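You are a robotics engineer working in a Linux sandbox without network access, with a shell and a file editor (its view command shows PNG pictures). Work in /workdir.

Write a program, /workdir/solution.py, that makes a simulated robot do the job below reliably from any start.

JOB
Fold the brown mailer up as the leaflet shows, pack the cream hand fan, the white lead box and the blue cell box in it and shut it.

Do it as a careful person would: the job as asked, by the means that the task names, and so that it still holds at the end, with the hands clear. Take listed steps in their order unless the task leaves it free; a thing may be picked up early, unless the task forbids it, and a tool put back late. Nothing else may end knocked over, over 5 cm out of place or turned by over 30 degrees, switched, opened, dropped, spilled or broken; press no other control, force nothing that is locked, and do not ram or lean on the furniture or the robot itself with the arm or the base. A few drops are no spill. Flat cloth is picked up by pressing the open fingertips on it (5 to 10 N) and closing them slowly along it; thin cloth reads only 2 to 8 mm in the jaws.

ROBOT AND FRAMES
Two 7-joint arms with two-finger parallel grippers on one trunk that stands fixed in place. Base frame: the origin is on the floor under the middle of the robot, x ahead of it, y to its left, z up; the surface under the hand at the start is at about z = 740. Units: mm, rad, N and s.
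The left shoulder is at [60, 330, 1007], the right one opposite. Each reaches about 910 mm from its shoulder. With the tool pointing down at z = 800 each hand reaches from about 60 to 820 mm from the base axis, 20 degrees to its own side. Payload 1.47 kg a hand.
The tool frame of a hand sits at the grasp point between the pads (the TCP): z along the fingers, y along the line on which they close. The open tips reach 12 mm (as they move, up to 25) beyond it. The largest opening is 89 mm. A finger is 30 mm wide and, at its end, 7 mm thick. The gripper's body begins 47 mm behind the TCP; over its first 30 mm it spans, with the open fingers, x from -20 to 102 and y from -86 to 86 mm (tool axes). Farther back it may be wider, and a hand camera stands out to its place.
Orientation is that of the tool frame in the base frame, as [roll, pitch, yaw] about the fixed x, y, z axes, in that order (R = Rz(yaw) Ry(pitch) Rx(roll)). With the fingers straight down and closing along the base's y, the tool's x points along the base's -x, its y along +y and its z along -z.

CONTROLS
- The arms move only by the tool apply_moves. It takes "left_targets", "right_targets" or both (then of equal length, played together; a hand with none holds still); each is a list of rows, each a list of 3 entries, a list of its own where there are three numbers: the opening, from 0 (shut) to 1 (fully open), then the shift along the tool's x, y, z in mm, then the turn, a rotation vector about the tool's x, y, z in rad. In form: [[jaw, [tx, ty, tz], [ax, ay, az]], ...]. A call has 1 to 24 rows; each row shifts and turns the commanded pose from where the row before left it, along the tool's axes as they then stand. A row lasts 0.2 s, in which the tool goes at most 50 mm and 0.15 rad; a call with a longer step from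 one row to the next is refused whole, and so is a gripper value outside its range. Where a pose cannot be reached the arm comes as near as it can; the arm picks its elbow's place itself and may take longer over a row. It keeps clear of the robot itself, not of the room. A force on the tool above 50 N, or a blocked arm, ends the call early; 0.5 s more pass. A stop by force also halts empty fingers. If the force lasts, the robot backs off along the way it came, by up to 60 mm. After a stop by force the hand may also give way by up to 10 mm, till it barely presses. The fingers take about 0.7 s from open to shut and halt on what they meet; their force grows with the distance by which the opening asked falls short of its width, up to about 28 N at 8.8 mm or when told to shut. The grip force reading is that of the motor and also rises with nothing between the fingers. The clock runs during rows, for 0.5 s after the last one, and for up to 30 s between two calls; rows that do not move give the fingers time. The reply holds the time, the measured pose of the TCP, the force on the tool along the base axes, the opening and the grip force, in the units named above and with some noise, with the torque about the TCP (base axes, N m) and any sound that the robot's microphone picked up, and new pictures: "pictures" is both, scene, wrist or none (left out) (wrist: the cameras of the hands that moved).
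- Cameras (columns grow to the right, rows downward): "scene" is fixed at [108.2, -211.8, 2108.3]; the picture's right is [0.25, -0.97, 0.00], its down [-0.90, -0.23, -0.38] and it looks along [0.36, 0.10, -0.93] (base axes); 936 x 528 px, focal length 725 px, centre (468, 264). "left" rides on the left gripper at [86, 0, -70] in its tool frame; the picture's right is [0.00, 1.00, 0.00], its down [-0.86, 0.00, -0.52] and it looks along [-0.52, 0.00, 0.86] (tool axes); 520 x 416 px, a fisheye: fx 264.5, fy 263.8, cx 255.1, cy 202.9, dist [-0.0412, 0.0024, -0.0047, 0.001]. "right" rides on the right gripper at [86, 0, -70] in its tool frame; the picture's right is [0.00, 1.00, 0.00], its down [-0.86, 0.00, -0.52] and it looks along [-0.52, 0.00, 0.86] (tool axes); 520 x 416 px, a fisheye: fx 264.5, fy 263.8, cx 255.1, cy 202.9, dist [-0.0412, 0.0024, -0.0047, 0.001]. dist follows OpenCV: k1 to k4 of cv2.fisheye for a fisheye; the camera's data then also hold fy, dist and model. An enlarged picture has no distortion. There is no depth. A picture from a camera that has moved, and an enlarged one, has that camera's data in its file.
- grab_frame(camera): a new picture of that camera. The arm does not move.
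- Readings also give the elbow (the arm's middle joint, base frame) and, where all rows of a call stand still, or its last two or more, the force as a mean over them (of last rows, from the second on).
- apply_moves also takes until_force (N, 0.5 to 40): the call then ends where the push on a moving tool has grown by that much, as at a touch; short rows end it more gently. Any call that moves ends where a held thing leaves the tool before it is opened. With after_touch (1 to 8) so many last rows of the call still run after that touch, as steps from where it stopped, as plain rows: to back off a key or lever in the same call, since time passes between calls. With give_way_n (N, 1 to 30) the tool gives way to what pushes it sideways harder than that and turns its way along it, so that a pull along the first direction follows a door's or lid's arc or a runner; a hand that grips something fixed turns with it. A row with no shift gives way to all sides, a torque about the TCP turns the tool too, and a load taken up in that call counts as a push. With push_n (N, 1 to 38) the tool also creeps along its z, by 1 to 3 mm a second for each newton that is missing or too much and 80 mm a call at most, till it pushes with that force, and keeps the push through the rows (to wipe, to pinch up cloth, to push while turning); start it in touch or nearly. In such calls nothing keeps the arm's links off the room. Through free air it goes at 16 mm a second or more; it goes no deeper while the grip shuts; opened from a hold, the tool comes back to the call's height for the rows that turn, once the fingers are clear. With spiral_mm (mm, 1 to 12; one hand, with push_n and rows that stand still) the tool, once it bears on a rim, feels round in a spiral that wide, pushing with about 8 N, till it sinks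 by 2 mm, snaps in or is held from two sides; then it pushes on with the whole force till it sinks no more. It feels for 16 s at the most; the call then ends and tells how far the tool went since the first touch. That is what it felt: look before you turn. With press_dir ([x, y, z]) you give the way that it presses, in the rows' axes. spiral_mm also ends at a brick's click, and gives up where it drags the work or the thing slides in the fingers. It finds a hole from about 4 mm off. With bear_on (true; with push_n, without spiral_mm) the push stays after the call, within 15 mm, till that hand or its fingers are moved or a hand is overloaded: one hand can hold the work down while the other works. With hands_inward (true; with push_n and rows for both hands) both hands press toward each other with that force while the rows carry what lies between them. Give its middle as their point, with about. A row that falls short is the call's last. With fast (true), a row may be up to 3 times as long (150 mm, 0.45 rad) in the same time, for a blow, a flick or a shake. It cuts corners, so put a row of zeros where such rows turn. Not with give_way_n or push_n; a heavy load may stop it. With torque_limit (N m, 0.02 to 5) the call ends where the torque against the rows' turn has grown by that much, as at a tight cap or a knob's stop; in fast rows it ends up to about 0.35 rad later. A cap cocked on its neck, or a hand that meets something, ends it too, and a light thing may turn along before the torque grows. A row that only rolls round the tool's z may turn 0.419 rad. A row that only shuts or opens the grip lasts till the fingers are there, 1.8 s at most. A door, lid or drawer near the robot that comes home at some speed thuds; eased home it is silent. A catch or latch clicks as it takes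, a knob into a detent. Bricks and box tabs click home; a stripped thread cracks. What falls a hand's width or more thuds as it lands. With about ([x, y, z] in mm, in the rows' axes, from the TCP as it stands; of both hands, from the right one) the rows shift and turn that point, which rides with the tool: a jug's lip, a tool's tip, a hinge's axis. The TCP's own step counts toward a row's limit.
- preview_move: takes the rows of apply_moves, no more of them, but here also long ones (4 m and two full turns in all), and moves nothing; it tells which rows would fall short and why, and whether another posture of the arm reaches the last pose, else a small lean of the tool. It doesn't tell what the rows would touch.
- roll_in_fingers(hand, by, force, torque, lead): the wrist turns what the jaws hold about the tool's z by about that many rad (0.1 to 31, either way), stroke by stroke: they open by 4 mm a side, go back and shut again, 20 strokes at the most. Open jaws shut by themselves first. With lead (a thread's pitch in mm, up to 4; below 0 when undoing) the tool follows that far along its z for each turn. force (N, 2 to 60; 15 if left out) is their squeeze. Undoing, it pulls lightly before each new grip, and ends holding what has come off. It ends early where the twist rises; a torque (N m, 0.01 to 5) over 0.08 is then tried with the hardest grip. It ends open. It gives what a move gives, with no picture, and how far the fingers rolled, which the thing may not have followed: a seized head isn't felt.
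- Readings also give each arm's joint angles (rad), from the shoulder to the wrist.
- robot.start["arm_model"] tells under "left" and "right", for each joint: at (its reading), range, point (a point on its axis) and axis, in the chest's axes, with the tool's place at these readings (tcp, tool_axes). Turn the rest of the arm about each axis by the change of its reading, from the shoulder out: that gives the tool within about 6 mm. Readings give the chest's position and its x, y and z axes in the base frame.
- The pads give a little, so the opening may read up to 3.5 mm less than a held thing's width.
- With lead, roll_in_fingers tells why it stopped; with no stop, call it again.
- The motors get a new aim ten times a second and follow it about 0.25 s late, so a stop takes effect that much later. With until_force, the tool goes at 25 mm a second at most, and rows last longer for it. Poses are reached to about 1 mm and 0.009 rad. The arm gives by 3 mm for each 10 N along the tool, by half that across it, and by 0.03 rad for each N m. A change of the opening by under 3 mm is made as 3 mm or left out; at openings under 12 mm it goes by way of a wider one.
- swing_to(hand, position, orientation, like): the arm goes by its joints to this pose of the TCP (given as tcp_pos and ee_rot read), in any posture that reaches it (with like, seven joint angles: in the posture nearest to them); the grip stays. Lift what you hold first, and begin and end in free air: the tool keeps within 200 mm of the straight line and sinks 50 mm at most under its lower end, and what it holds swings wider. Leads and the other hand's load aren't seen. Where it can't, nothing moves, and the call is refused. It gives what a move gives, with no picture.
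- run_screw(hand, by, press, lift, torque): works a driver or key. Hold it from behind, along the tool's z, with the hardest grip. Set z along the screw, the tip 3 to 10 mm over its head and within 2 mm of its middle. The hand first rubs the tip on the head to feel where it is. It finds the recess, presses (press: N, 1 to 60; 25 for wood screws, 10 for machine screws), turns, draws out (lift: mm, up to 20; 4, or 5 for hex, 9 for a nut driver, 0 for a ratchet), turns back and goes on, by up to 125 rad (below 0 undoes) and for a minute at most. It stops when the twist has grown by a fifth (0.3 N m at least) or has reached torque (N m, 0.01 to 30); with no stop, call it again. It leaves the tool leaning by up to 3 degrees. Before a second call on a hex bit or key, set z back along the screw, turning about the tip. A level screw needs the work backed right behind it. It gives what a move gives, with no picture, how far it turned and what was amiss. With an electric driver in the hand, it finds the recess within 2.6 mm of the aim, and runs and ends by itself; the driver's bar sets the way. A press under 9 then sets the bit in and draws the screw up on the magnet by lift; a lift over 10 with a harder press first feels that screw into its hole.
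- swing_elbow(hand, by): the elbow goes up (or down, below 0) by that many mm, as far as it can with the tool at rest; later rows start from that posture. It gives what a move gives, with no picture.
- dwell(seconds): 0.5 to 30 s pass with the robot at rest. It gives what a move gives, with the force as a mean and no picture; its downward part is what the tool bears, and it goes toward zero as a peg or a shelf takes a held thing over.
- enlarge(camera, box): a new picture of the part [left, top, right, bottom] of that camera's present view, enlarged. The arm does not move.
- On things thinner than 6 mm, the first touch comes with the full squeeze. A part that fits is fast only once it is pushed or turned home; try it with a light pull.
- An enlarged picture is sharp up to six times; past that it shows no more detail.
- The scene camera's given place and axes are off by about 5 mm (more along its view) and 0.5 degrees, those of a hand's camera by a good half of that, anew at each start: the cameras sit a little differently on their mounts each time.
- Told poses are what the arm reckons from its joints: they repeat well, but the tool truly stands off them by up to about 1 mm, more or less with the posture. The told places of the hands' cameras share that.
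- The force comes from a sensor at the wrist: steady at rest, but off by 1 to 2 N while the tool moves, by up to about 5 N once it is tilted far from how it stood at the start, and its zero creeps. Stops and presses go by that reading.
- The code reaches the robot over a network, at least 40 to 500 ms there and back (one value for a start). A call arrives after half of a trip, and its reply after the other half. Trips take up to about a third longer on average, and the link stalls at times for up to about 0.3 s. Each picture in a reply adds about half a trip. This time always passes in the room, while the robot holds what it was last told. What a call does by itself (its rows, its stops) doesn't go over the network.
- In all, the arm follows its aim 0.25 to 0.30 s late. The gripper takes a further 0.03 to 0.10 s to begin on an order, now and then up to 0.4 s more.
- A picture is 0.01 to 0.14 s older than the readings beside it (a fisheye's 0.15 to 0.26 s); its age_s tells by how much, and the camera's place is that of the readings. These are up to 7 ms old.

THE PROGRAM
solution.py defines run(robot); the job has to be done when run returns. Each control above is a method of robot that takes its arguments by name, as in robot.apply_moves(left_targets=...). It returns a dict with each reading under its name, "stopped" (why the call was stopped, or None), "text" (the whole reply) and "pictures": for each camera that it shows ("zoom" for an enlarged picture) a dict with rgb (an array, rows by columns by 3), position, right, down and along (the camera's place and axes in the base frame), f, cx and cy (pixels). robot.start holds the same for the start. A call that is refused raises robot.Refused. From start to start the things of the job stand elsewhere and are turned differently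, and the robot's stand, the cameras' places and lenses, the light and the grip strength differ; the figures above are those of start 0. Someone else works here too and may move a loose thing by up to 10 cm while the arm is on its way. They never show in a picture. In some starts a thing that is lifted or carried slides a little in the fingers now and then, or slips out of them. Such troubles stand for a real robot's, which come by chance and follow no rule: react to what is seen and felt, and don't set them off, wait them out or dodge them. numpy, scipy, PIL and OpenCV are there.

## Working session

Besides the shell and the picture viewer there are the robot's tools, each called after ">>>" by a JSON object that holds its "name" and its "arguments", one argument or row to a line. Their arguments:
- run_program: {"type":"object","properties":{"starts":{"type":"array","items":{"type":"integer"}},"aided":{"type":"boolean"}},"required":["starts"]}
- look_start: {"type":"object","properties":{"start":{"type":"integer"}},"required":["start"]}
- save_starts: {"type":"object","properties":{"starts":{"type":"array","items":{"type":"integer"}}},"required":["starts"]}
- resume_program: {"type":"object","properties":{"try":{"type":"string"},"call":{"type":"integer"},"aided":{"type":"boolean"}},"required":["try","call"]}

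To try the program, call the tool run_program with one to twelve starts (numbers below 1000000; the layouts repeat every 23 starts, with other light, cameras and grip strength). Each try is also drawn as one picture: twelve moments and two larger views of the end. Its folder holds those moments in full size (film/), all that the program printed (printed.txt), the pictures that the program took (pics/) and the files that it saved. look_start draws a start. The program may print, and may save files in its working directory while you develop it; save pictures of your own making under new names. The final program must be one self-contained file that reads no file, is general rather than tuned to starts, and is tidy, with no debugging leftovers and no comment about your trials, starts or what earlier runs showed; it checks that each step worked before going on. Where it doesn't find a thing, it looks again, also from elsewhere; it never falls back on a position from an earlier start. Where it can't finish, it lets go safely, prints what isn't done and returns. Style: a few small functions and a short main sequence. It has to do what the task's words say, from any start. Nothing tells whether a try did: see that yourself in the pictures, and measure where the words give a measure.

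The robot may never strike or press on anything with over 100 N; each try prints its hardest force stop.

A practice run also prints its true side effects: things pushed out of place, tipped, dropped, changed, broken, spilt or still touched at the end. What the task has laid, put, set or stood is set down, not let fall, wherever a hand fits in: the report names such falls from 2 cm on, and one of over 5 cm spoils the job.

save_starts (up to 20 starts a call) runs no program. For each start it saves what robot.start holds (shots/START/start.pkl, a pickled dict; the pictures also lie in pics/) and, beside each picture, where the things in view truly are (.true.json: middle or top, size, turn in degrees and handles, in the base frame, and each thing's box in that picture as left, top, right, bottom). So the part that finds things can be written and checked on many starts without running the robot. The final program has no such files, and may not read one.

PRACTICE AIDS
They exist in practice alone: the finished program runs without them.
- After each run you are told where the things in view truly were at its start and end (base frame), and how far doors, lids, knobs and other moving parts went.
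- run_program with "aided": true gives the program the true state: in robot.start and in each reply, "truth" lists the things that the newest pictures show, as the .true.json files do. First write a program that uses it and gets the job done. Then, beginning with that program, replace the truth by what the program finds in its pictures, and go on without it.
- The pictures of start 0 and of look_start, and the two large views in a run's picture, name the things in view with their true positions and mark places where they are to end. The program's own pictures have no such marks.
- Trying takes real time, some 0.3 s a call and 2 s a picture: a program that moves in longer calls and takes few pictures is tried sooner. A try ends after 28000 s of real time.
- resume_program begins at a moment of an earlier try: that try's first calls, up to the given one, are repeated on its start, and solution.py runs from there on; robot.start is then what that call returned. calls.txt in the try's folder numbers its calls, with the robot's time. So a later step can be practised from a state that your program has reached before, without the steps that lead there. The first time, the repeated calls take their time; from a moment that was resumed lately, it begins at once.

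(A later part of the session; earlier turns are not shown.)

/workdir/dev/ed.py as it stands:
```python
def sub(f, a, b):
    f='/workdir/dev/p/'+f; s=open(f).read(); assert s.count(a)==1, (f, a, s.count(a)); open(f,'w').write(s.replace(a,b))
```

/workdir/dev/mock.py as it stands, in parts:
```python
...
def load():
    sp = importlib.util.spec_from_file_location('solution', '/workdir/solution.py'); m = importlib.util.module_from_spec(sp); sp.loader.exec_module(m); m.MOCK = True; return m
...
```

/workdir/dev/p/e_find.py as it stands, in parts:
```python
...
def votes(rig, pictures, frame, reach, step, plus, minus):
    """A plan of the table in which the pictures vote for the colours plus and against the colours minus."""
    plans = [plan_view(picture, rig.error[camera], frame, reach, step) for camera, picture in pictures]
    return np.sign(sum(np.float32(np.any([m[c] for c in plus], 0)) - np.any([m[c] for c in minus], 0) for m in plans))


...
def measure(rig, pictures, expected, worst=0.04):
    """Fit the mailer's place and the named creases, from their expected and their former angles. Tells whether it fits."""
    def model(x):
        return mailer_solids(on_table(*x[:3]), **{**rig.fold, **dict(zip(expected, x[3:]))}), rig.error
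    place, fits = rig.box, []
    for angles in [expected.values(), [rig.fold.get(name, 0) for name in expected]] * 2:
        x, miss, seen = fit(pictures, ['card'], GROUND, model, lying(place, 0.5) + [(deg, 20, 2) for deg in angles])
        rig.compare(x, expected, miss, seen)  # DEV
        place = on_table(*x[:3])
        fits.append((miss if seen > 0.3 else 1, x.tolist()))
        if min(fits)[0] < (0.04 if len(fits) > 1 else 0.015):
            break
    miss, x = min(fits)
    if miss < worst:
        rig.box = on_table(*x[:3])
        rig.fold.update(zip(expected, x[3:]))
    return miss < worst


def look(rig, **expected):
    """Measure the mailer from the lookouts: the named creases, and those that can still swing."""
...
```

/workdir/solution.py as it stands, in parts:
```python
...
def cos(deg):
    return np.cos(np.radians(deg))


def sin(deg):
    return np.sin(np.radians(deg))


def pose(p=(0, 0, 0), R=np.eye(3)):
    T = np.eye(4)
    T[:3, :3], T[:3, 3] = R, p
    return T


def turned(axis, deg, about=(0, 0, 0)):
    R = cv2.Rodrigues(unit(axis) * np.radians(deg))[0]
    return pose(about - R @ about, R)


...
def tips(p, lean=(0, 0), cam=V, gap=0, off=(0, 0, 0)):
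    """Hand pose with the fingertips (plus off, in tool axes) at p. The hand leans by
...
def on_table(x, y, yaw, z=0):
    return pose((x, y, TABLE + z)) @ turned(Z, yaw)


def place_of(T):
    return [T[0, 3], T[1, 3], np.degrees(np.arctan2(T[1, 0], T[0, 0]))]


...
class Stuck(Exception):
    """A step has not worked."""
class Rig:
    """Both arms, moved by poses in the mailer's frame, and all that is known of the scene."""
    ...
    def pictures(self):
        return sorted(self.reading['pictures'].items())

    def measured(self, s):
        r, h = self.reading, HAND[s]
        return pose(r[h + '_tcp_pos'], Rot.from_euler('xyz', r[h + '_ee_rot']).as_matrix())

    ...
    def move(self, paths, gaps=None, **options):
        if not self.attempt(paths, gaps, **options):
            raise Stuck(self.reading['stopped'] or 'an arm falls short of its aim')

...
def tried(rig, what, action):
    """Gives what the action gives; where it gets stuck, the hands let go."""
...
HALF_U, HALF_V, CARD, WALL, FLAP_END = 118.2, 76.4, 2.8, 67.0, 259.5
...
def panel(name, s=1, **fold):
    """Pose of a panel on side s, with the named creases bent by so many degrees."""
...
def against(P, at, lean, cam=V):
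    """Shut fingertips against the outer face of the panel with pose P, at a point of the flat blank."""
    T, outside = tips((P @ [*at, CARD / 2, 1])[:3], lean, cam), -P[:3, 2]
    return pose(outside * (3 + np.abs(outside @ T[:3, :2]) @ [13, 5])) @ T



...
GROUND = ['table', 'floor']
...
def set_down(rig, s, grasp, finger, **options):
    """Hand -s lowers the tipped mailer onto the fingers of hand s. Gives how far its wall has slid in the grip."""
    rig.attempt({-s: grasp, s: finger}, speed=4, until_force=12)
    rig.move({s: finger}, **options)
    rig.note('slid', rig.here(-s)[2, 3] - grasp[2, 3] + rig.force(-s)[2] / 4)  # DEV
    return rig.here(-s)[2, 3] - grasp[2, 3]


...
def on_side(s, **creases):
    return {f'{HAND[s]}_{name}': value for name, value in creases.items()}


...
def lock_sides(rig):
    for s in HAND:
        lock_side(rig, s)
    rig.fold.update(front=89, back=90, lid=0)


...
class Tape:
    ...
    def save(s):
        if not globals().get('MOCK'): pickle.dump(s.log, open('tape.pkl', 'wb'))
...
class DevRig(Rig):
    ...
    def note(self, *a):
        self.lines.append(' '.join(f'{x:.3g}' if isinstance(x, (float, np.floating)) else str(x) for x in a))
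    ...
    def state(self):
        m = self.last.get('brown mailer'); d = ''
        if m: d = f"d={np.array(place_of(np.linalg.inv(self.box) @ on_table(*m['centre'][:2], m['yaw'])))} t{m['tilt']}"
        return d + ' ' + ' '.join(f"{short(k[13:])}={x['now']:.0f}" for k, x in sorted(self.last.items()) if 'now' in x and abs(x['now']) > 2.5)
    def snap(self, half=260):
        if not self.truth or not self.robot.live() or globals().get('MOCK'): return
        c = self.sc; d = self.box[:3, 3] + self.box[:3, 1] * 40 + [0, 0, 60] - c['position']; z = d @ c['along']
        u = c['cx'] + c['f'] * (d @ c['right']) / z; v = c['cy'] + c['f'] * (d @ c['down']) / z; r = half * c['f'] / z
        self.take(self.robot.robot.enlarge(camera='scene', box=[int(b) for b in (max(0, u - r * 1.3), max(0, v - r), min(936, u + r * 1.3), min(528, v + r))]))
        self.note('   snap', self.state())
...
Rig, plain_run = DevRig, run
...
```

```bash
cd /workdir; cat dev/replay.py; cat dev/lg dev/rp; ls runs | tail -20; ls runs/095*; grep -n -E "==|calibrate" runs/095*/log.txt | head -20
```

```text
# replay.py RUNDIR REGEX [last step]: the present program on an old tape
import sys,re,pickle,zlib,importlib.util,time
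sp=importlib.util.spec_from_file_location('solution','/workdir/solution.py'); m=importlib.util.module_from_spec(sp); sp.loader.exec_module(m); m.MOCK=True
L=pickle.load(open(f'/workdir/runs/{sys.argv[1]}/tape.pkl','rb'))
class R:
    class Refused(Exception): pass
    start=pickle.loads(zlib.decompress(L[0][1])); i=0
    def __getattr__(s,name):
        def f(**a):
            R.i+=1; n,b=L[R.i]; assert n==name,(R.i,n,name); return pickle.loads(zlib.decompress(b))
        return f
if len(sys.argv)>3:
    def stop(rig): raise SystemExit
    setattr(m,sys.argv[3],stop)
t=time.process_time()
try: m.run(R())
except BaseException as e: print(repr(e))
print(sys.argv[1],f'{time.process_time()-t:.0f}s cpu')
for l in m.DevRig.me.lines:
    if re.search(sys.argv[2],l): print(re.sub(r'LOOK \[.*?\] ','',l)[:215])
#!/bin/bash
# lg RUN : the gist of each log of a run
for d in /workdir/runs/$1_*; do echo "### $(basename $d)"; grep -E "${2:-LOOK|==|!!|moved|calib|set down}" $d/log.txt | grep -v -E "was asked|by asked" | cut -c1-${3:-220}; done
#!/bin/bash
# rp RUN N [STAGE] : set the replay point (no arguments: none) and build; with STAGE: begin there without the tape
cd /workdir
if [ -z "$1" ]; then v=None; else v="('$(basename $(ls -d runs/$1* | head -1))', $2${3:+, \"$3\"})"; fi
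sed -i "s/^REPLAY = .*/REPLAY = $v/" dev/p/y_dev.py; dev/mk; grep ^REPLAY solution.py
090_start17
090_start18
090_start19
090_start20
091_start18
092_start18
093_start1013
093_start1018
093_start1022
093_start1025
093_start1030
093_start1033
094_start2300
094_start2302
094_start2303
094_start2304
094_start2305
094_start2307
095_start2304
096_start2304
calls.txt
film
film.png
log.txt
pics
printed.txt
solution.py
tape.pkl
9:calibrate 0.00309 [-2.2  1.4  1.9 -0.2  0.2 -0.1 -0.5 -0.2  4.8 -0.   0.1 -0.1]
87:== raise the front wall
130:== raise the back wall
164:== turn the right ears in
183:== turn the left ears in
202:== fold the right side
233:== fold the left side
261:== pack the cream hand fan
281:== pack the white lead box
300:== pack the blue cell box
336:== bend the wings in
349:== bend the tuck flap in
365:== lead the tuck flap in
```

```bash
cd /workdir; cat dev/p/k_items.py dev/p/n_lid.py; cat dev/ends.py; cat dev/ed.py
```

```text
# --- Handling the items ---

def inside(place):
    return np.all(np.abs(place[:2, 3]) < [HALF_U, HALF_V])


def lies(rig, name):
    return np.linalg.inv(rig.box) @ rig.items[name]


def hand_for(rig, name):
    """The hand on the item's own side, unless the item is too far for it."""
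    s, place = ITEMS[name].hand, rig.items[name]
    return s if from_shoulder(s, place) < max(690, from_shoulder(-s, place)) else -s


def holding(s, name, place, walled):
    """The hand's pose round an item at this place. Between walls it leans away from the near one and from the lid."""
    item, lean = ITEMS[name], np.clip(0.48 * (place[:3, 3] + 15 * V) @ place[:3, 1], -15, 15) * walled
    return place @ turned(U, lean) @ tips((item.along, 0, item.height), cam=s * item.hand * U, gap=item.width)


def pick(rig, s, name, walls=False):
    """Grip the item, looking again on the way in case it has been moved."""
    width = ITEMS[name].width

    def grasp():
        camera = s * ITEMS[name].hand * rig.items[name][:2, 0]
        if len(ITEMS[name].solids) == 1 and camera @ ([0, -s] if walled else [1, -0.6 * s]) < 0:
            rig.items[name] = rig.items[name] @ turned(Z, 180)
        return holding(s, name, pose(walled * CARD * Z) @ lies(rig, name), walled)

    for _ in range(5):
        if walls:
            make_room(rig, name)
        walled = walls and inside(lies(rig, name))
        wide = width + (12 if walled else 26)
        aside = {-s: np.linalg.inv(rig.box) @ tips((400, s * 330, TABLE + 300), cam=U)} if s != ITEMS[name].hand else {}
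        over = rig.attempt({s: pose(110 * Z) @ grasp(), **aside}, {s: wide}, rest=1, pictures='wrist')
        if not (over and (walled or search_item(rig, name, rig.pictures(), 160))):
            find_item(rig, name)
            continue
        rig.move({s: [pose(110 * Z) @ grasp(), pose(55 * Z) @ grasp()]}, speed=30)
        if rig.attempt({s: grasp()}, speed=10, until_force=5, pictures='wrist'):
            place, miss, seen = sight(rig, name, rig.pictures()[0], rig.items[name])
            shift, turn = step_between(rig.items[name], place)
            if walled or miss < 0.35 and seen > 0.3 and np.linalg.norm(shift) < 7 and abs(turn[2]) < 0.15:
                if 15 < rig.grip(s, 0) < width + 5:
                    return
                rig.grip(s, wide)
        rig.shift(s, 110 * Z)
    raise Stuck(f'the {name} cannot be gripped')


def make_room(rig, name):
    """Slide the mailer sideways from an item that lies too close outside it for the hand to get down."""
    u, v, _ = lies(rig, name)[:3, 3]
    if abs(u) < 215 and -140 < v < 180 and not inside(lies(rig, name)):
        view_from(rig, lookout)
        move_mailer(rig, 1, pose((u - 245 * np.sign(u)) * rig.edge[:3, 0]) @ rig.box)
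        find_item(rig, name, rig.pictures())


def carry(rig, s, way, T):
    """Take the held item along a way, lower it until it bears and, if the hand is then near T, let go. Tells whether it was."""
    width = rig.opening(s)
    if not (rig.attempt({s: way}, speed=35, rest=1) and rig.holds(s)):
        return False
    if rig.attempt({s: pose(14 * Z) @ T}, speed=10, until_force=4):
        rig.attempt({s: pose(-3 * Z) @ T}, speed=3, until_force=3)
    rig.note('set down', rig.here(s)[2, 3] - T[2, 3])  # DEV
    if not rig.holds(s) or rig.here(s)[2, 3] > T[2, 3] + 15:
        return False
    rig.grip(s, width + 7)
    return True


def park(rig, s, name, place):
    """Set the item down at a place on the table, without turning it."""
    for _ in range(3):
        pick(rig, s, name)
        there = pose(step_between(rig.box, place)[0] - step_between(rig.box, rig.items[name])[0]) @ rig.here(s)
        if carry(rig, s, [pose(52 * Z) @ rig.here(s), pose(52 * Z) @ there], there):
            rig.items[name] = pose(place[:3, 3], rig.items[name][:3, :3])
            return rig.shift(s, 110 * Z)
        rig.let_go()
    raise Stuck(f'the {name} cannot be set aside')


def clear_space(rig, pictures, route):
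    """Move each item that lies where the blank or the hands will pass to the nearest free part of the table."""
    spot, reach, step = route[-1], 700, 4
    local = np.linalg.inv(spot)
    passed = [c for A, B in zip(route, route[1:]) for k in range(7) for c in mailer_solids(local @ between(A, B, k / 6))]
    passed = footprint(passed + [bar(-265, 265, 800, 0, 0)], reach, step)
    bare = cv2.medianBlur(votes(rig, pictures, spot, reach, step, ['table'], []), 5) > 0
    shifts = sorted(((u, v) for u in range(-900, 901, 15) for v in range(-900, 901, 15)), key=lambda d: np.hypot(*d))

    def room(area, name, place):
        solids = item_solids(name, local @ place)
        points = np.vstack(solids + [c.mean(0) for c in solids])[:, :2]
        return step * area[tuple(np.clip(np.int32((points + reach) / step + 0.5), 0, len(area) - 1).T[::-1])].min()

    def distances(mask):
        return cv2.distanceTransform(np.uint8(mask), cv2.DIST_L2, 3)

    def under(name):
        return cv2.dilate(footprint(item_solids(name, local @ rig.items[name]), reach, step), np.ones((7, 7))) > 0

    for name in ITEMS:
        s = hand_for(rig, name)
        bare |= under(name)
        if room(distances(passed == 0), name, rig.items[name]) < 18:
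            area = distances(bare & (passed == 0) & ~np.any([under(other) for other in ITEMS if other != name], 0))
            places = (spot @ pose((*d, 0)) @ local @ rig.items[name] for d in shifts)
            place = next((T for T in places if 260 < from_shoulder(s, T) < 620 and room(area, name, T) > 32), None)
            if place is None:
                raise Stuck(f'there is no room to set the {name} aside')
            park(rig, s, name, place)


def lay_in(rig, name, berth):
    """Lay the item in its berth, or put it back if it does not go down there. Tells whether it is seen in the berth."""
    s = hand_for(rig, name)
    pick(rig, s, name, walls=True)
    start, there = rig.here(s), holding(s, name, berth, True)
    beside = tips((s * 300, -20, 99), cam=V + s * U)
    way = [pose(88 * Z) @ start, *[beside] * (not inside(start)), pose(85 * Z) @ there]
    laid = carry(rig, s, way, there)
    if rig.holds(s) and not carry(rig, s, way[::-1], start):
        raise Stuck(f'the {name} can be neither packed nor put back')
    rig.move({s: rig.here(s) @ pose(-85 * Z)}, speed=25, rest=1, pictures='wrist')
    laid = laid and shows(rig, name, rig.box @ berth)
    rig.move({s: [pose((s * 100, -30, 40)) @ rig.here(s), rig.handy(s, lookout(s))]})
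    return laid


def pack(rig, name):
    """Lay the item in the mailer; if it is not then seen there, find it and begin again."""
    u, v, turn = ITEMS[name].berth
    berth = pose((u, v, CARD)) @ turned(Z, turn)
    for _ in range(4):
        if tried(rig, f'pack the {name}', lambda rig: lay_in(rig, name, berth)):
            rig.packed[name] = berth
            del rig.items[name]
            return
        look(rig)
        find_item(rig, name, rig.pictures())
    raise Stuck(f'the {name} does not stay in its place')


# --- Shutting the lid ---

def fold_wings(rig):
    """Both hands pinch a wing from above; each in turn bends its own in while the other steadies the lid."""
    def grasp(s, deg, back_off=0):
        upright = tips((s * 143, HALF_V, 180), (s * 24, 0), -s * U)
        return panel('wing', s, back=90, wing=deg) @ np.linalg.inv(panel('back', back=90)) @ upright @ pose(-back_off * Z)
    rig.move({s: pose((s * 40, -90, 20)) @ grasp(s, 0, 55) for s in HAND}, {s: 70 for s in HAND})
    rig.move({s: [grasp(s, 0, 55), grasp(s, 0)] for s in HAND}, speed=25)
    rig.move({s: grasp(s, 0) for s in HAND}, {s: 0 for s in HAND})
    for s in HAND:
        rig.move({s: [grasp(s, deg) for deg in (*range(20, 121, 20), 100, 80, 60)]}, speed=15)
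    rig.attempt({s: grasp(s, 60) for s in HAND}, {s: 24 for s in HAND})
    rig.move({s: [grasp(s, 60, 55), pose((s * 70, -20, 0)) @ grasp(s, 60, 55)] for s in HAND})


def over_wing(s, u):
    return tips((s * u, HALF_V, 160), (s * 65, 0), s * U, 64)


def flatten_wings(rig):
    """From both sides at once, slide the open jaws over the lid's edges and squeeze the wings flat against it."""
    rig.move({s: [pose((s * 30, 0, 50)) @ over_wing(s, 175), over_wing(s, 165)] for s in HAND}, {s: 64 for s in HAND}, rest=1)
    rig.move({s: over_wing(s, 78) for s in HAND}, speed=10)
    rig.attempt({s: over_wing(s, 78) for s in HAND}, {s: 0 for s in HAND})
    rig.call('dwell', seconds=1)


def fold_tuck(rig):
    """Sweep the tuck flap forward while the other hand still holds the lid."""
    def sweep(deg):
        return against(panel('tuck', back=90, tuck=deg), (s * 20, 337), (s * 25, np.interp(deg, [0, 60], [10, 0])), s * U)

    def leave(h):
        rig.grip(h, 64)
        rig.move({h: over_wing(h, 170)}, speed=20)

    s = leading_side(rig)
    flatten_wings(rig)
    leave(s)
    rig.move({s: [pose((s * 160, 30, 10)) @ sweep(0), pose(30 * V) @ sweep(0)]}, {s: 0}, rest=1)
    rig.move({s: [sweep(deg) for deg in (*range(0, 121, 15), 120, 100, 75, 50)] + [pose((s * 60, 0, 40)) @ sweep(50)]}, speed=12)
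    leave(-s)


def lead_flap_in(rig):
    """The open jaws of one hand straddle the lid's front edge, bend the tuck flap under and lead it in behind
    the front wall; the other hand keeps the mailer from sliding back."""
    def astride(lid, flap, reach=47, lean=0):
        p = panel('tuck', back=90, lid=lid, tuck=flap) @ [0, 294 + reach, 0, 1]
        return tips(p[:3], (0, lean), s * U, 56, (0, s * 28, 0))

    def bent(lid, lean, flap=118):
        return astride(lid, flap, 56 * cos(lid + lean) / sin(flap), lean)

    def on_lid(lid):
        p = panel('lid', back=90, lid=lid) @ [0, 250, 0, 1]
        return tips(p[:3], (0, 0), s * U, 60, (0, -s * 30, 0))

    s = leading_side(rig)
    stop = against(panel('back', back=90), (0, HALF_V + 30), (-s * 55, 36))
    way_in = [pose((-s * 185, 20, 100)) @ stop, pose((-s * 120, 28, 50)) @ stop, pose((-s * 40, 25, 10)) @ stop]
    first = np.clip(rig.fold['lid'], 0, 35)
    bend = [astride(first + more, flap) for more, flap in ((0, 45), (2, 60), (9, 74), (20, 90))]
    bend += [bent(lid, lean) for lid, lean in ((35, 0), (45, -4), (55, -9), (60, -11)) if lid > first + 24]
    rig.move({-s: way_in, s: pose(25 * Z) @ bend[0]}, {-s: 0, s: 56}, rest=1)
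    rig.move({-s: [pose(15 * V) @ stop, stop]}, speed=15)
    rig.move({s: bend}, speed=12)
    rig.move({s: [bent(66, -14), bent(74, -18)]}, speed=5)
    rig.move({s: on_lid(75)}, {s: 60}, speed=5)
    rig.move({s: [on_lid(81), on_lid(88)]}, speed=8)
    rig.move({s: pose(45 * Z) @ rig.here(s), -s: way_in[::-1]})


def press_lid(rig):
    """Press the lid home. Tells whether it went down level with the walls."""
    s = leading_side(rig)
    top = tips((0, -48, 67.5), cam=s * U)
    rig.move({s: [pose((s * 40, 0, 90)) @ top, pose(40 * Z) @ top]}, {s: 0})
    rig.attempt({s: pose(-4 * Z) @ top}, speed=5, until_force=18)
    height = rig.measured(s)[2, 3] - (rig.box @ top)[2, 3]
    rig.note('lid top', height)  # DEV
    rig.move({s: pose(70 * Z) @ top})
    return height < 7
# ends.py RUN : per try, the left camera's look after packing and both last looks
import sys,glob,re,cv2,numpy as np
rows=[]
for d in sorted(glob.glob(f'/workdir/runs/{sys.argv[1]}_*')):
    n=sorted({int(re.search(r'(\d+)_',f.split('/')[-1])[1]) for f in glob.glob(d+'/pics/*_left.png') if glob.glob(f.replace('left','right'))})
    ims=[cv2.imread(f'{d}/pics/{k:03d}_{c}.png')[:340,40:480] for k,c in ((n[-4],'left'),(n[-4],'right'),(n[-1],'right'))]
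    im=cv2.resize(np.hstack(ims),None,fx=.6,fy=.6,interpolation=cv2.INTER_AREA); cv2.putText(im,d.split('_')[-1],(5,20),0,.6,(0,255,255),2); rows.append(im)
if len(rows)%2: rows.append(rows[0]*0)
cv2.imwrite('/workdir/dev/ends.png',np.vstack([np.hstack(rows[i:i+2]) for i in range(0,len(rows),2)]))
def sub(f, a, b):
    f='/workdir/dev/p/'+f; s=open(f).read(); assert s.count(a)==1, (f, a, s.count(a)); open(f,'w').write(s.replace(a,b))
```

```bash
cd /workdir; python3 - <<'E'
import sys; sys.path.insert(0,'dev')
from ed import sub
sub('e_find.py',"""        fits.append((miss if seen > 0.3 else 1, x.tolist()))
""","""        sunk = any(deg < -30 for name, deg in zip(expected, x[3:]) if name.endswith('outer'))
        fits.append((miss if seen > 0.3 and not sunk else 1, x.tolist()))
""")
E
dev/mk
cat > dev/state.py <<'E'
# state.py RUNDIR STEP : the rig's knowledge on reaching STEP, from an old tape
import sys,pickle,zlib,importlib.util
sp=importlib.util.spec_from_file_location('solution','/workdir/solution.py'); m=importlib.util.module_from_spec(sp); sp.loader.exec_module(m); m.MOCK=True
L=pickle.load(open(f'/workdir/runs/{sys.argv[1]}/tape.pkl','rb'))
class R:
    class Refused(Exception): pass
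    start=pickle.loads(zlib.decompress(L[0][1])); i=0
    def __getattr__(s,name):
        def f(**a):
            R.i+=1; n,b=L[R.i]; assert n==name,(R.i,n,name); return pickle.loads(zlib.decompress(b))
        return f
def stop(rig):
    st={k:getattr(rig,k) for k in ('error','edge','fold','items','box')}; pickle.dump(st,open('/workdir/dev/state.pkl','wb')); print(st['fold'], R.i); raise SystemExit
setattr(m,sys.argv[2],stop)
m.run(R())
E
python3 dev/state.py 095_start2304 lock_sides
cat > dev/p/z_exp.py <<'E'
def run(robot):
    robot.start['pictures'] = robot.grab_frame(camera='scene')['pictures']
    rig = Rig(robot); s = 1
    rig.truth = {'x': 1}
    rig.__dict__.update(pickle.load(open('/workdir/dev/state.pkl', 'rb')))
    grasp = tips((-38, -HALF_V, 42), (-25, 0), -U)
    tip = turned(V, -s * np.degrees(np.arcsin(112 / (FLAP_END + 228))), -s * FLAP_END * U) @ grasp
    rig.box = on_table(*place_of(rig.measured(-1) @ np.linalg.inv(tip)))
    rig.gap = {1: 0, -1: 0}
    def under(deg):
        spin, lean = np.interp(deg, [50, 90], [0, 90]), np.interp(deg, [40, 90], [62, 25])
        return against(panel('outer', s, outer=deg), (s * 228, -10), (s * lean, 0), cos(spin) * V + s * sin(spin) * U)
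    start = tips((s * 216, -10, 66), (s * 62, 0))
    def rest(rig):
        rig.move({s: [pose((s * 60, 0, 5)) @ start, start]}, speed=25)
        set_down(rig, s, grasp, under(42), pictures='wrist'); rig.snap()
        v = votes(rig, rig.pictures(), rig.box @ pose(s * 226 * U), 24, 2, ['card'], GROUND).mean()
        rig.note('flap', v); print('flap', v)
        raise Stuck('the side flap is not on the fingers')
    try:
        tried(rig, 'rest', rest)
        look(rig, **on_side(s, outer=90, top=90, inner=90, front_ear=90, back_ear=90))
        lock_sides(rig)
    finally:
        open('log.txt', 'w').write('\n'.join(rig.lines) + '\n'); rig.robot.save()
E
dev/mk
```

```text
{'lid': -0.8978241563785108, 'front': 66.73600341516799, 'back': 80.3396153586552, 'right_back_ear': 85.67572172293617, 'left_back_ear': 81.81324875075106, 'right_front_ear': 78.4377222966252, 'left_front_ear': 81.6329597251674} 158
['== turn the left ears in'] 21s real
```

>>> {"name": "resume_program", "arguments": {
  "try": "094_start2304",
  "call": 166,
  "aided": true
}}

```text
start 2304: the program ran to its end; ended at 513 s after 73 calls; force stops 0; side effects: none; picture: runs/097_start2304/film.png
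truly, at the start (base frame, mm): brown mailer middle [452.0, 93.0, 741.0], turned -78.0 degrees; cream hand fan middle [442.0, 408.0, 761.0], turned -61.0 degrees; brown mailer inside top [456.0, 94.0, 743.0], turned -78.0 degrees; white lead box middle [655.0, -174.0, 750.0], turned -120.0 degrees; blue cell box middle [484.0, -258.0, 751.0], turned -162.0 degrees; brown mailer left outer wall middle [420.0, 242.0, 741.0], turned to 0.0 degrees (shut 90.0, open 0.0); brown mailer left back ear middle [528.0, 262.0, 741.0], turned to 0.0 degrees (shut 90.0, open 0.0); brown mailer left wall top middle [413.0, 279.0, 741.0], turned to 0.0 degrees (shut 90.0, open 0.0); brown mailer left inner wall middle [405.0, 315.0, 741.0], turned to 0.0 degrees (shut 90.0, open 0.0); brown mailer back wall middle [560.0, 116.0, 741.0], turned to -0.0 degrees (shut 90.0, open 0.0); brown mailer left front ear middle [314.0, 217.0, 741.0], turned to -0.0 degrees (shut 90.0, open 0.0); brown mailer front wall middle [344.0, 70.0, 741.0], turned to 0.0 degrees (shut 90.0, open 0.0); brown mailer left lid wing middle [642.0, 269.0, 741.0], turned to 0.0 degrees (shut 90.0, open 0.0); brown mailer lid middle [667.0, 138.0, 741.0], turned to -0.0 degrees (shut 90.0, open 0.0); brown mailer right inner wall middle [499.0, -129.0, 741.0], turned to 0.0 degrees (shut 90.0, open 0.0); brown mailer right wall top middle [491.0, -93.0, 741.0], turned to 0.0 degrees (shut 90.0, open 0.0)
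truly, at the end (base frame, mm): brown mailer middle [464.0, 9.0, 741.0], turned -89.0 degrees; cream hand fan middle [442.0, 437.0, 761.0], turned -61.0 degrees; brown mailer inside top [468.0, 9.0, 743.0], turned -89.0 degrees; white lead box middle [659.0, -338.0, 750.0], turned -120.0 degrees; blue cell box middle [484.0, -360.0, 751.0], turned -162.0 degrees; brown mailer left lid wing middle [541.0, 143.0, 887.0], turned to 1.2 degrees (shut 90.0, open 0.0); brown mailer left wall top middle [462.0, 124.0, 810.0], turned to 87.3 degrees (shut 90.0, open 0.0); brown mailer left outer wall middle [462.0, 127.0, 776.0], turned to 89.6 degrees (shut 90.0, open 0.0); brown mailer left inner wall middle [462.0, 120.0, 776.0], turned to 92.1 degrees (shut 90.0, open 0.0); brown mailer lid middle [543.0, 10.0, 884.0], turned to -0.1 degrees (shut 90.0, open 0.0); brown mailer tuck flap middle [545.0, 10.0, 990.0], turned to 0.0 degrees (shut 90.0, open 0.0); brown mailer front wall middle [387.0, 8.0, 775.0], turned to 89.4 degrees (shut 90.0, open 0.0); brown mailer back wall middle [541.0, 10.0, 776.0], turned to 89.0 degrees (shut 90.0, open 0.0); brown mailer right lid wing middle [545.0, -123.0, 887.0], turned to -0.2 degrees (shut 90.0, open 0.0); brown mailer right wall top middle [465.0, -106.0, 810.0], turned to 87.2 degrees (shut 90.0, open 0.0); brown mailer right inner wall middle [465.0, -103.0, 776.0], turned to 92.2 degrees (shut 90.0, open 0.0)
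truly, parts that move: brown mailer left outer wall turns from 90 (shut) to 0 (open) degrees: 0 at the start, -0.1 to 90.1 on the way, 89.6 at the end; brown mailer left back ear turns from 90 (shut) to 0 (open) degrees: 0 at the start, 0 to 89.8 on the way, 89.6 at the end; brown mailer left wall top turns from 90 (shut) to 0 (open) degrees: 0 at the start, 0 to 98.9 on the way, 87.3 at the end; brown mailer left inner wall turns from 90 (shut) to 0 (open) degrees: 0 at the start, 0 to 107.8 on the way, 92.1 at the end; brown mailer back wall turns from 90 (shut) to 0 (open) degrees: -0 at the start, -0 to 89 on the way, 89 at the end; brown mailer left front ear turns from 90 (shut) to 0 (open) degrees: -0 at the start, -0 to 89.8 on the way, 89.6 at the end; brown mailer front wall turns from 90 (shut) to 0 (open) degrees: 0 at the start, 0 to 90.3 on the way, 89.4 at the end; brown mailer left lid wing turns from 90 (shut) to 0 (open) degrees: 0 at the start, 0 to 1.4 on the way, 1.2 at the end
flap 1.0
Trouble in trying to rest: the side flap is not on the fingers
```

```bash
cd /workdir; dev/lg 097 "LOOK|==|!!|flap|slid|snap" 230 | head -60; ls dev/p
```

```text
### 097_start2304
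== rest
slid 10.2
   snap d=[1.  3.7 0.1] t0 bw=82 fw=90 lbe=82 lfe=82 rbe=82 rfe=81
flap 1
LOOK [458.5   7.7 -89.3] moved [ 1.4  8.2 -1.2] miss 0.023 seen 0.99 l=1 f=74 b=82 ro=-10 rt=-3 ri=109 rfe=96 rbe=99 | true d=[-2.3 -0.5 -0.7] t0 lbe=82 lfe=82 rbe=82 rfe=81
LOOK [458.4  10.9 -89.3] moved [-1.8  8.3 -1.2] miss 0.008 seen 0.99 l=-0 f=74 b=83 ro=8 rt=-9 ri=-7 rfe=81 rbe=89 | true d=[ 0.9 -0.4 -0.7] t0 lbe=82 lfe=82 rbe=82 rfe=81
== fold the right side
slid 0.525
flap -1
   snap d=[-1.1  1.6  0.3] t0 bw=85 fw=90 lbe=82 lfe=82 rbe=82 rfe=87 riw=5 row=39 rwt=6
   snap d=[-1.1  1.6  0.3] t0 bw=84 fw=90 lbe=82 lfe=82 rbe=89 rfe=90 riw=4 row=86 rwt=5
   snap d=[-0.1  2.6  0.3] t0 bw=86 fw=90 lbe=82 lfe=82 rbe=90 rfe=90 riw=62 row=90 rwt=99
LOOK [462.4  -5.2 -89.7] moved [16.1  3.8 -0.4] miss 0.008 seen 0.98 l=-2 f=89 b=88 ro=90 rt=90 ri=90 rfe=90 rbe=90 | true d=[ 0.8 -1.4 -0.3] t0 lfe=82 rbe=90 rfe=90 riw=101 row=90 rwt=78
== fold the left side
slid 0.325
flap -1
   snap d=[ 0.9  0.6 -0.3] t0 fw=90 lbe=84 lfe=87 liw=6 low=39 lwt=6 rbe=90 rfe=90 riw=92 row=90 rwt=87
   snap d=[ 0.9  0.6 -0.3] t0 fw=90 lbe=89 lfe=90 liw=4 low=86 lwt=5 rfe=90 riw=92 row=90 rwt=87
   snap d=[ 0.9  0.6 -0.3] t0 bw=88 fw=90 lbe=90 lfe=90 liw=61 low=90 lwt=99 rfe=90 riw=92 row=90 rwt=87
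LOOK [462.5   9.3 -89. ] moved [-14.4   0.2   0.8] miss 0.006 seen 0.97 l=1 f=91 b=87 lo=90 lt=90 li=90 lfe=90 lbe=90 | true d=[ 0.3  1.5 -0. ] t0 lbe=90 lfe=90 liw=100 low=90 lwt=79 rfe=90 rwt=87
a_core.py
b_model.py
d_see.py
e_find.py
k_items.py
m_fold.py
n_lid.py
x_main.py
y_dev.py
z_exp.py
```

View /workdir/runs/097_start2304/film.png

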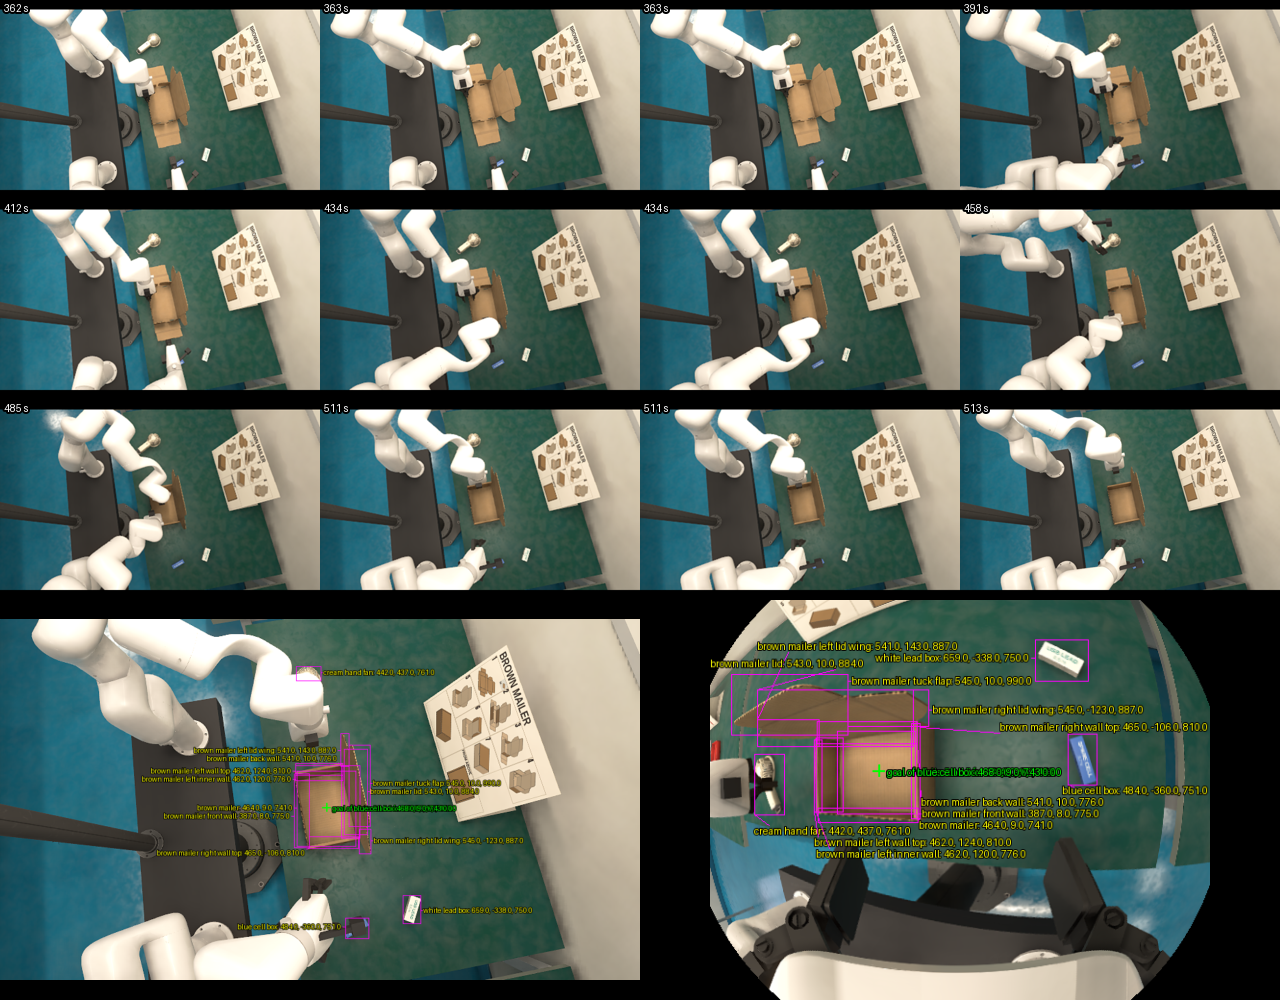

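```bash
cd /workdir; mv dev/p/z_exp.py dev/z_exp_recover.py; dev/final; cp solution.py dev/old/final_b.py; grep -n -E "DEV|note\(|snap\(|pickle|open\(" solution.py; python3 -m pyflakes solution.py 2>&1 | head; grep -n "#" solution.py; diff dev/old/final_a.py solution.py
```

```text
 1207  7803 55698 solution.py
python3.13: No module named pyflakes
16:# --- Poses, as 4 x 4 matrices; s is 1 for the right side and -1 for the left ---
101:# --- The arms ---
169:            if slipped and slipped[2] in empty:  # the fingers have only brushed something
253:# --- The mailer and the items ---
255:# The mailer's frame: u to the right, v toward the lid, z up, from the middle of the floor's underside.
257:PANELS = {  # parent, a point of the crease, and the outline of the flat blank's right half
304:# Hand, colours, convex solids, grip (along the item, width, height of the tips) and place in the mailer (u, v, turn).
318:# --- Matching solids to pictures ---
363:        rgb[int(picture['cy'] + 0.5 * picture['fy']):] = 0  # the gripper's body
444:# --- Finding and measuring ---
627:# --- Handling the items ---
777:# --- Folding the walls ---
1025:# --- Shutting the lid ---
1110:# --- The job ---
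528,529c528,530
<         fits.append((miss if seen > 0.3 else 1, x.tolist()))
<         if min(fits)[0] < 0.04:
---
>         sunk = any(deg < -30 for name, deg in zip(expected, x[3:]) if name.endswith('outer'))
>         fits.append((miss if seen > 0.3 and not sunk else 1, x.tolist()))
>         if min(fits)[0] < (0.04 if len(fits) > 1 else 0.015):
907c908
< def set_down(rig, s, grasp, finger):
---
> def set_down(rig, s, grasp, finger, **options):
910c911
<     rig.move({s: finger})
---
>     rig.move({s: finger}, **options)
956c957,958
<         return against(panel('front_ear', s, front=68, front_ear=deg), (s * 167, -105), (s * 15, 0), s * U)
---
>         ear = panel('front_ear', s, front=max(68, rig.fold['front'] - 5), front_ear=deg)
>         return against(ear, (s * 167, -105), (s * 15, 0), s * U)
1000c1002
<     if set_down(rig, s, grasp, under(42)) * (pivot + 228) / (pivot - 38) > 24:
---
>     if set_down(rig, s, grasp, under(42), pictures='wrist') * (pivot + 228) / (pivot - 38) > 24:
1001a1004,1005
>     if votes(rig, rig.pictures(), rig.box @ pose(s * 226 * U), 24, 2, ['card'], GROUND).mean() > 0.3:
>         raise Stuck('the side flap is not on the fingers')
1004d1007
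<     rig.fold.update({f'{HAND[s]}_{name}': deg for name, deg in dict(top=87, inner=93, front_ear=90, back_ear=90).items()})
1118a1122,1132
> def on_side(s, **creases):
>     return {f'{HAND[s]}_{name}': value for name, value in creases.items()}
> 
> 
> def turn_ears(rig, s):
>     """Turn a side's ears in, unless they are out of the rising flap's way already."""
>     ears = on_side(s, front_ear=(66, 83, 130), back_ear=(66, 83, 130))
>     if any(rig.fold.get(name, 0) < low for name, (low, _, _) in ears.items()):
>         fold(rig, f'turn the {HAND[s]} ears in', lambda rig: fold_ears(rig, s), **ears)
> 
> 
1121c1135,1141
<     side, clicks = HAND[s], rig.clicks
---
>     def roll_in(rig):
>         if rig.fold.get(HAND[s] + '_outer', 0) < 25:
>             turn_ears(rig, s)
>         fold_side(rig, s)
> 
>     clicks, hidden = rig.clicks, (-180, 90, 180)
>     ranges = on_side(s, outer=(80, 90, 100), top=hidden, inner=hidden, front_ear=hidden, back_ear=hidden)
1123c1143
<         fold(rig, f'fold the {side} side', lambda rig: fold_side(rig, s), **{side + '_outer': (80, 90, 100)})
---
>         fold(rig, f'fold the {HAND[s]} side', roll_in, **ranges)
1126,1127c1146,1147
<             return
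<     raise Stuck(f'the {side} tabs do not click home')
---
>             return rig.fold.update(dict.fromkeys(ranges, 90))
>     raise Stuck(f'the {HAND[s]} tabs do not click home')
1145,1147c1165,1166
<     for s, side in HAND.items():
<         ears = {f'{side}_{end}_ear': (66, 83, 130) for end in ('front', 'back')}
<         fold(rig, f'turn the {side} ears in', lambda rig: fold_ears(rig, s), **ears)
---
>     for s in HAND:
>         turn_ears(rig, s)
1153c1172
<     rig.fold.update(front=89, back=90, left_outer=90, right_outer=90, lid=0)
---
>     rig.fold.update(front=89, back=90, lid=0)
```

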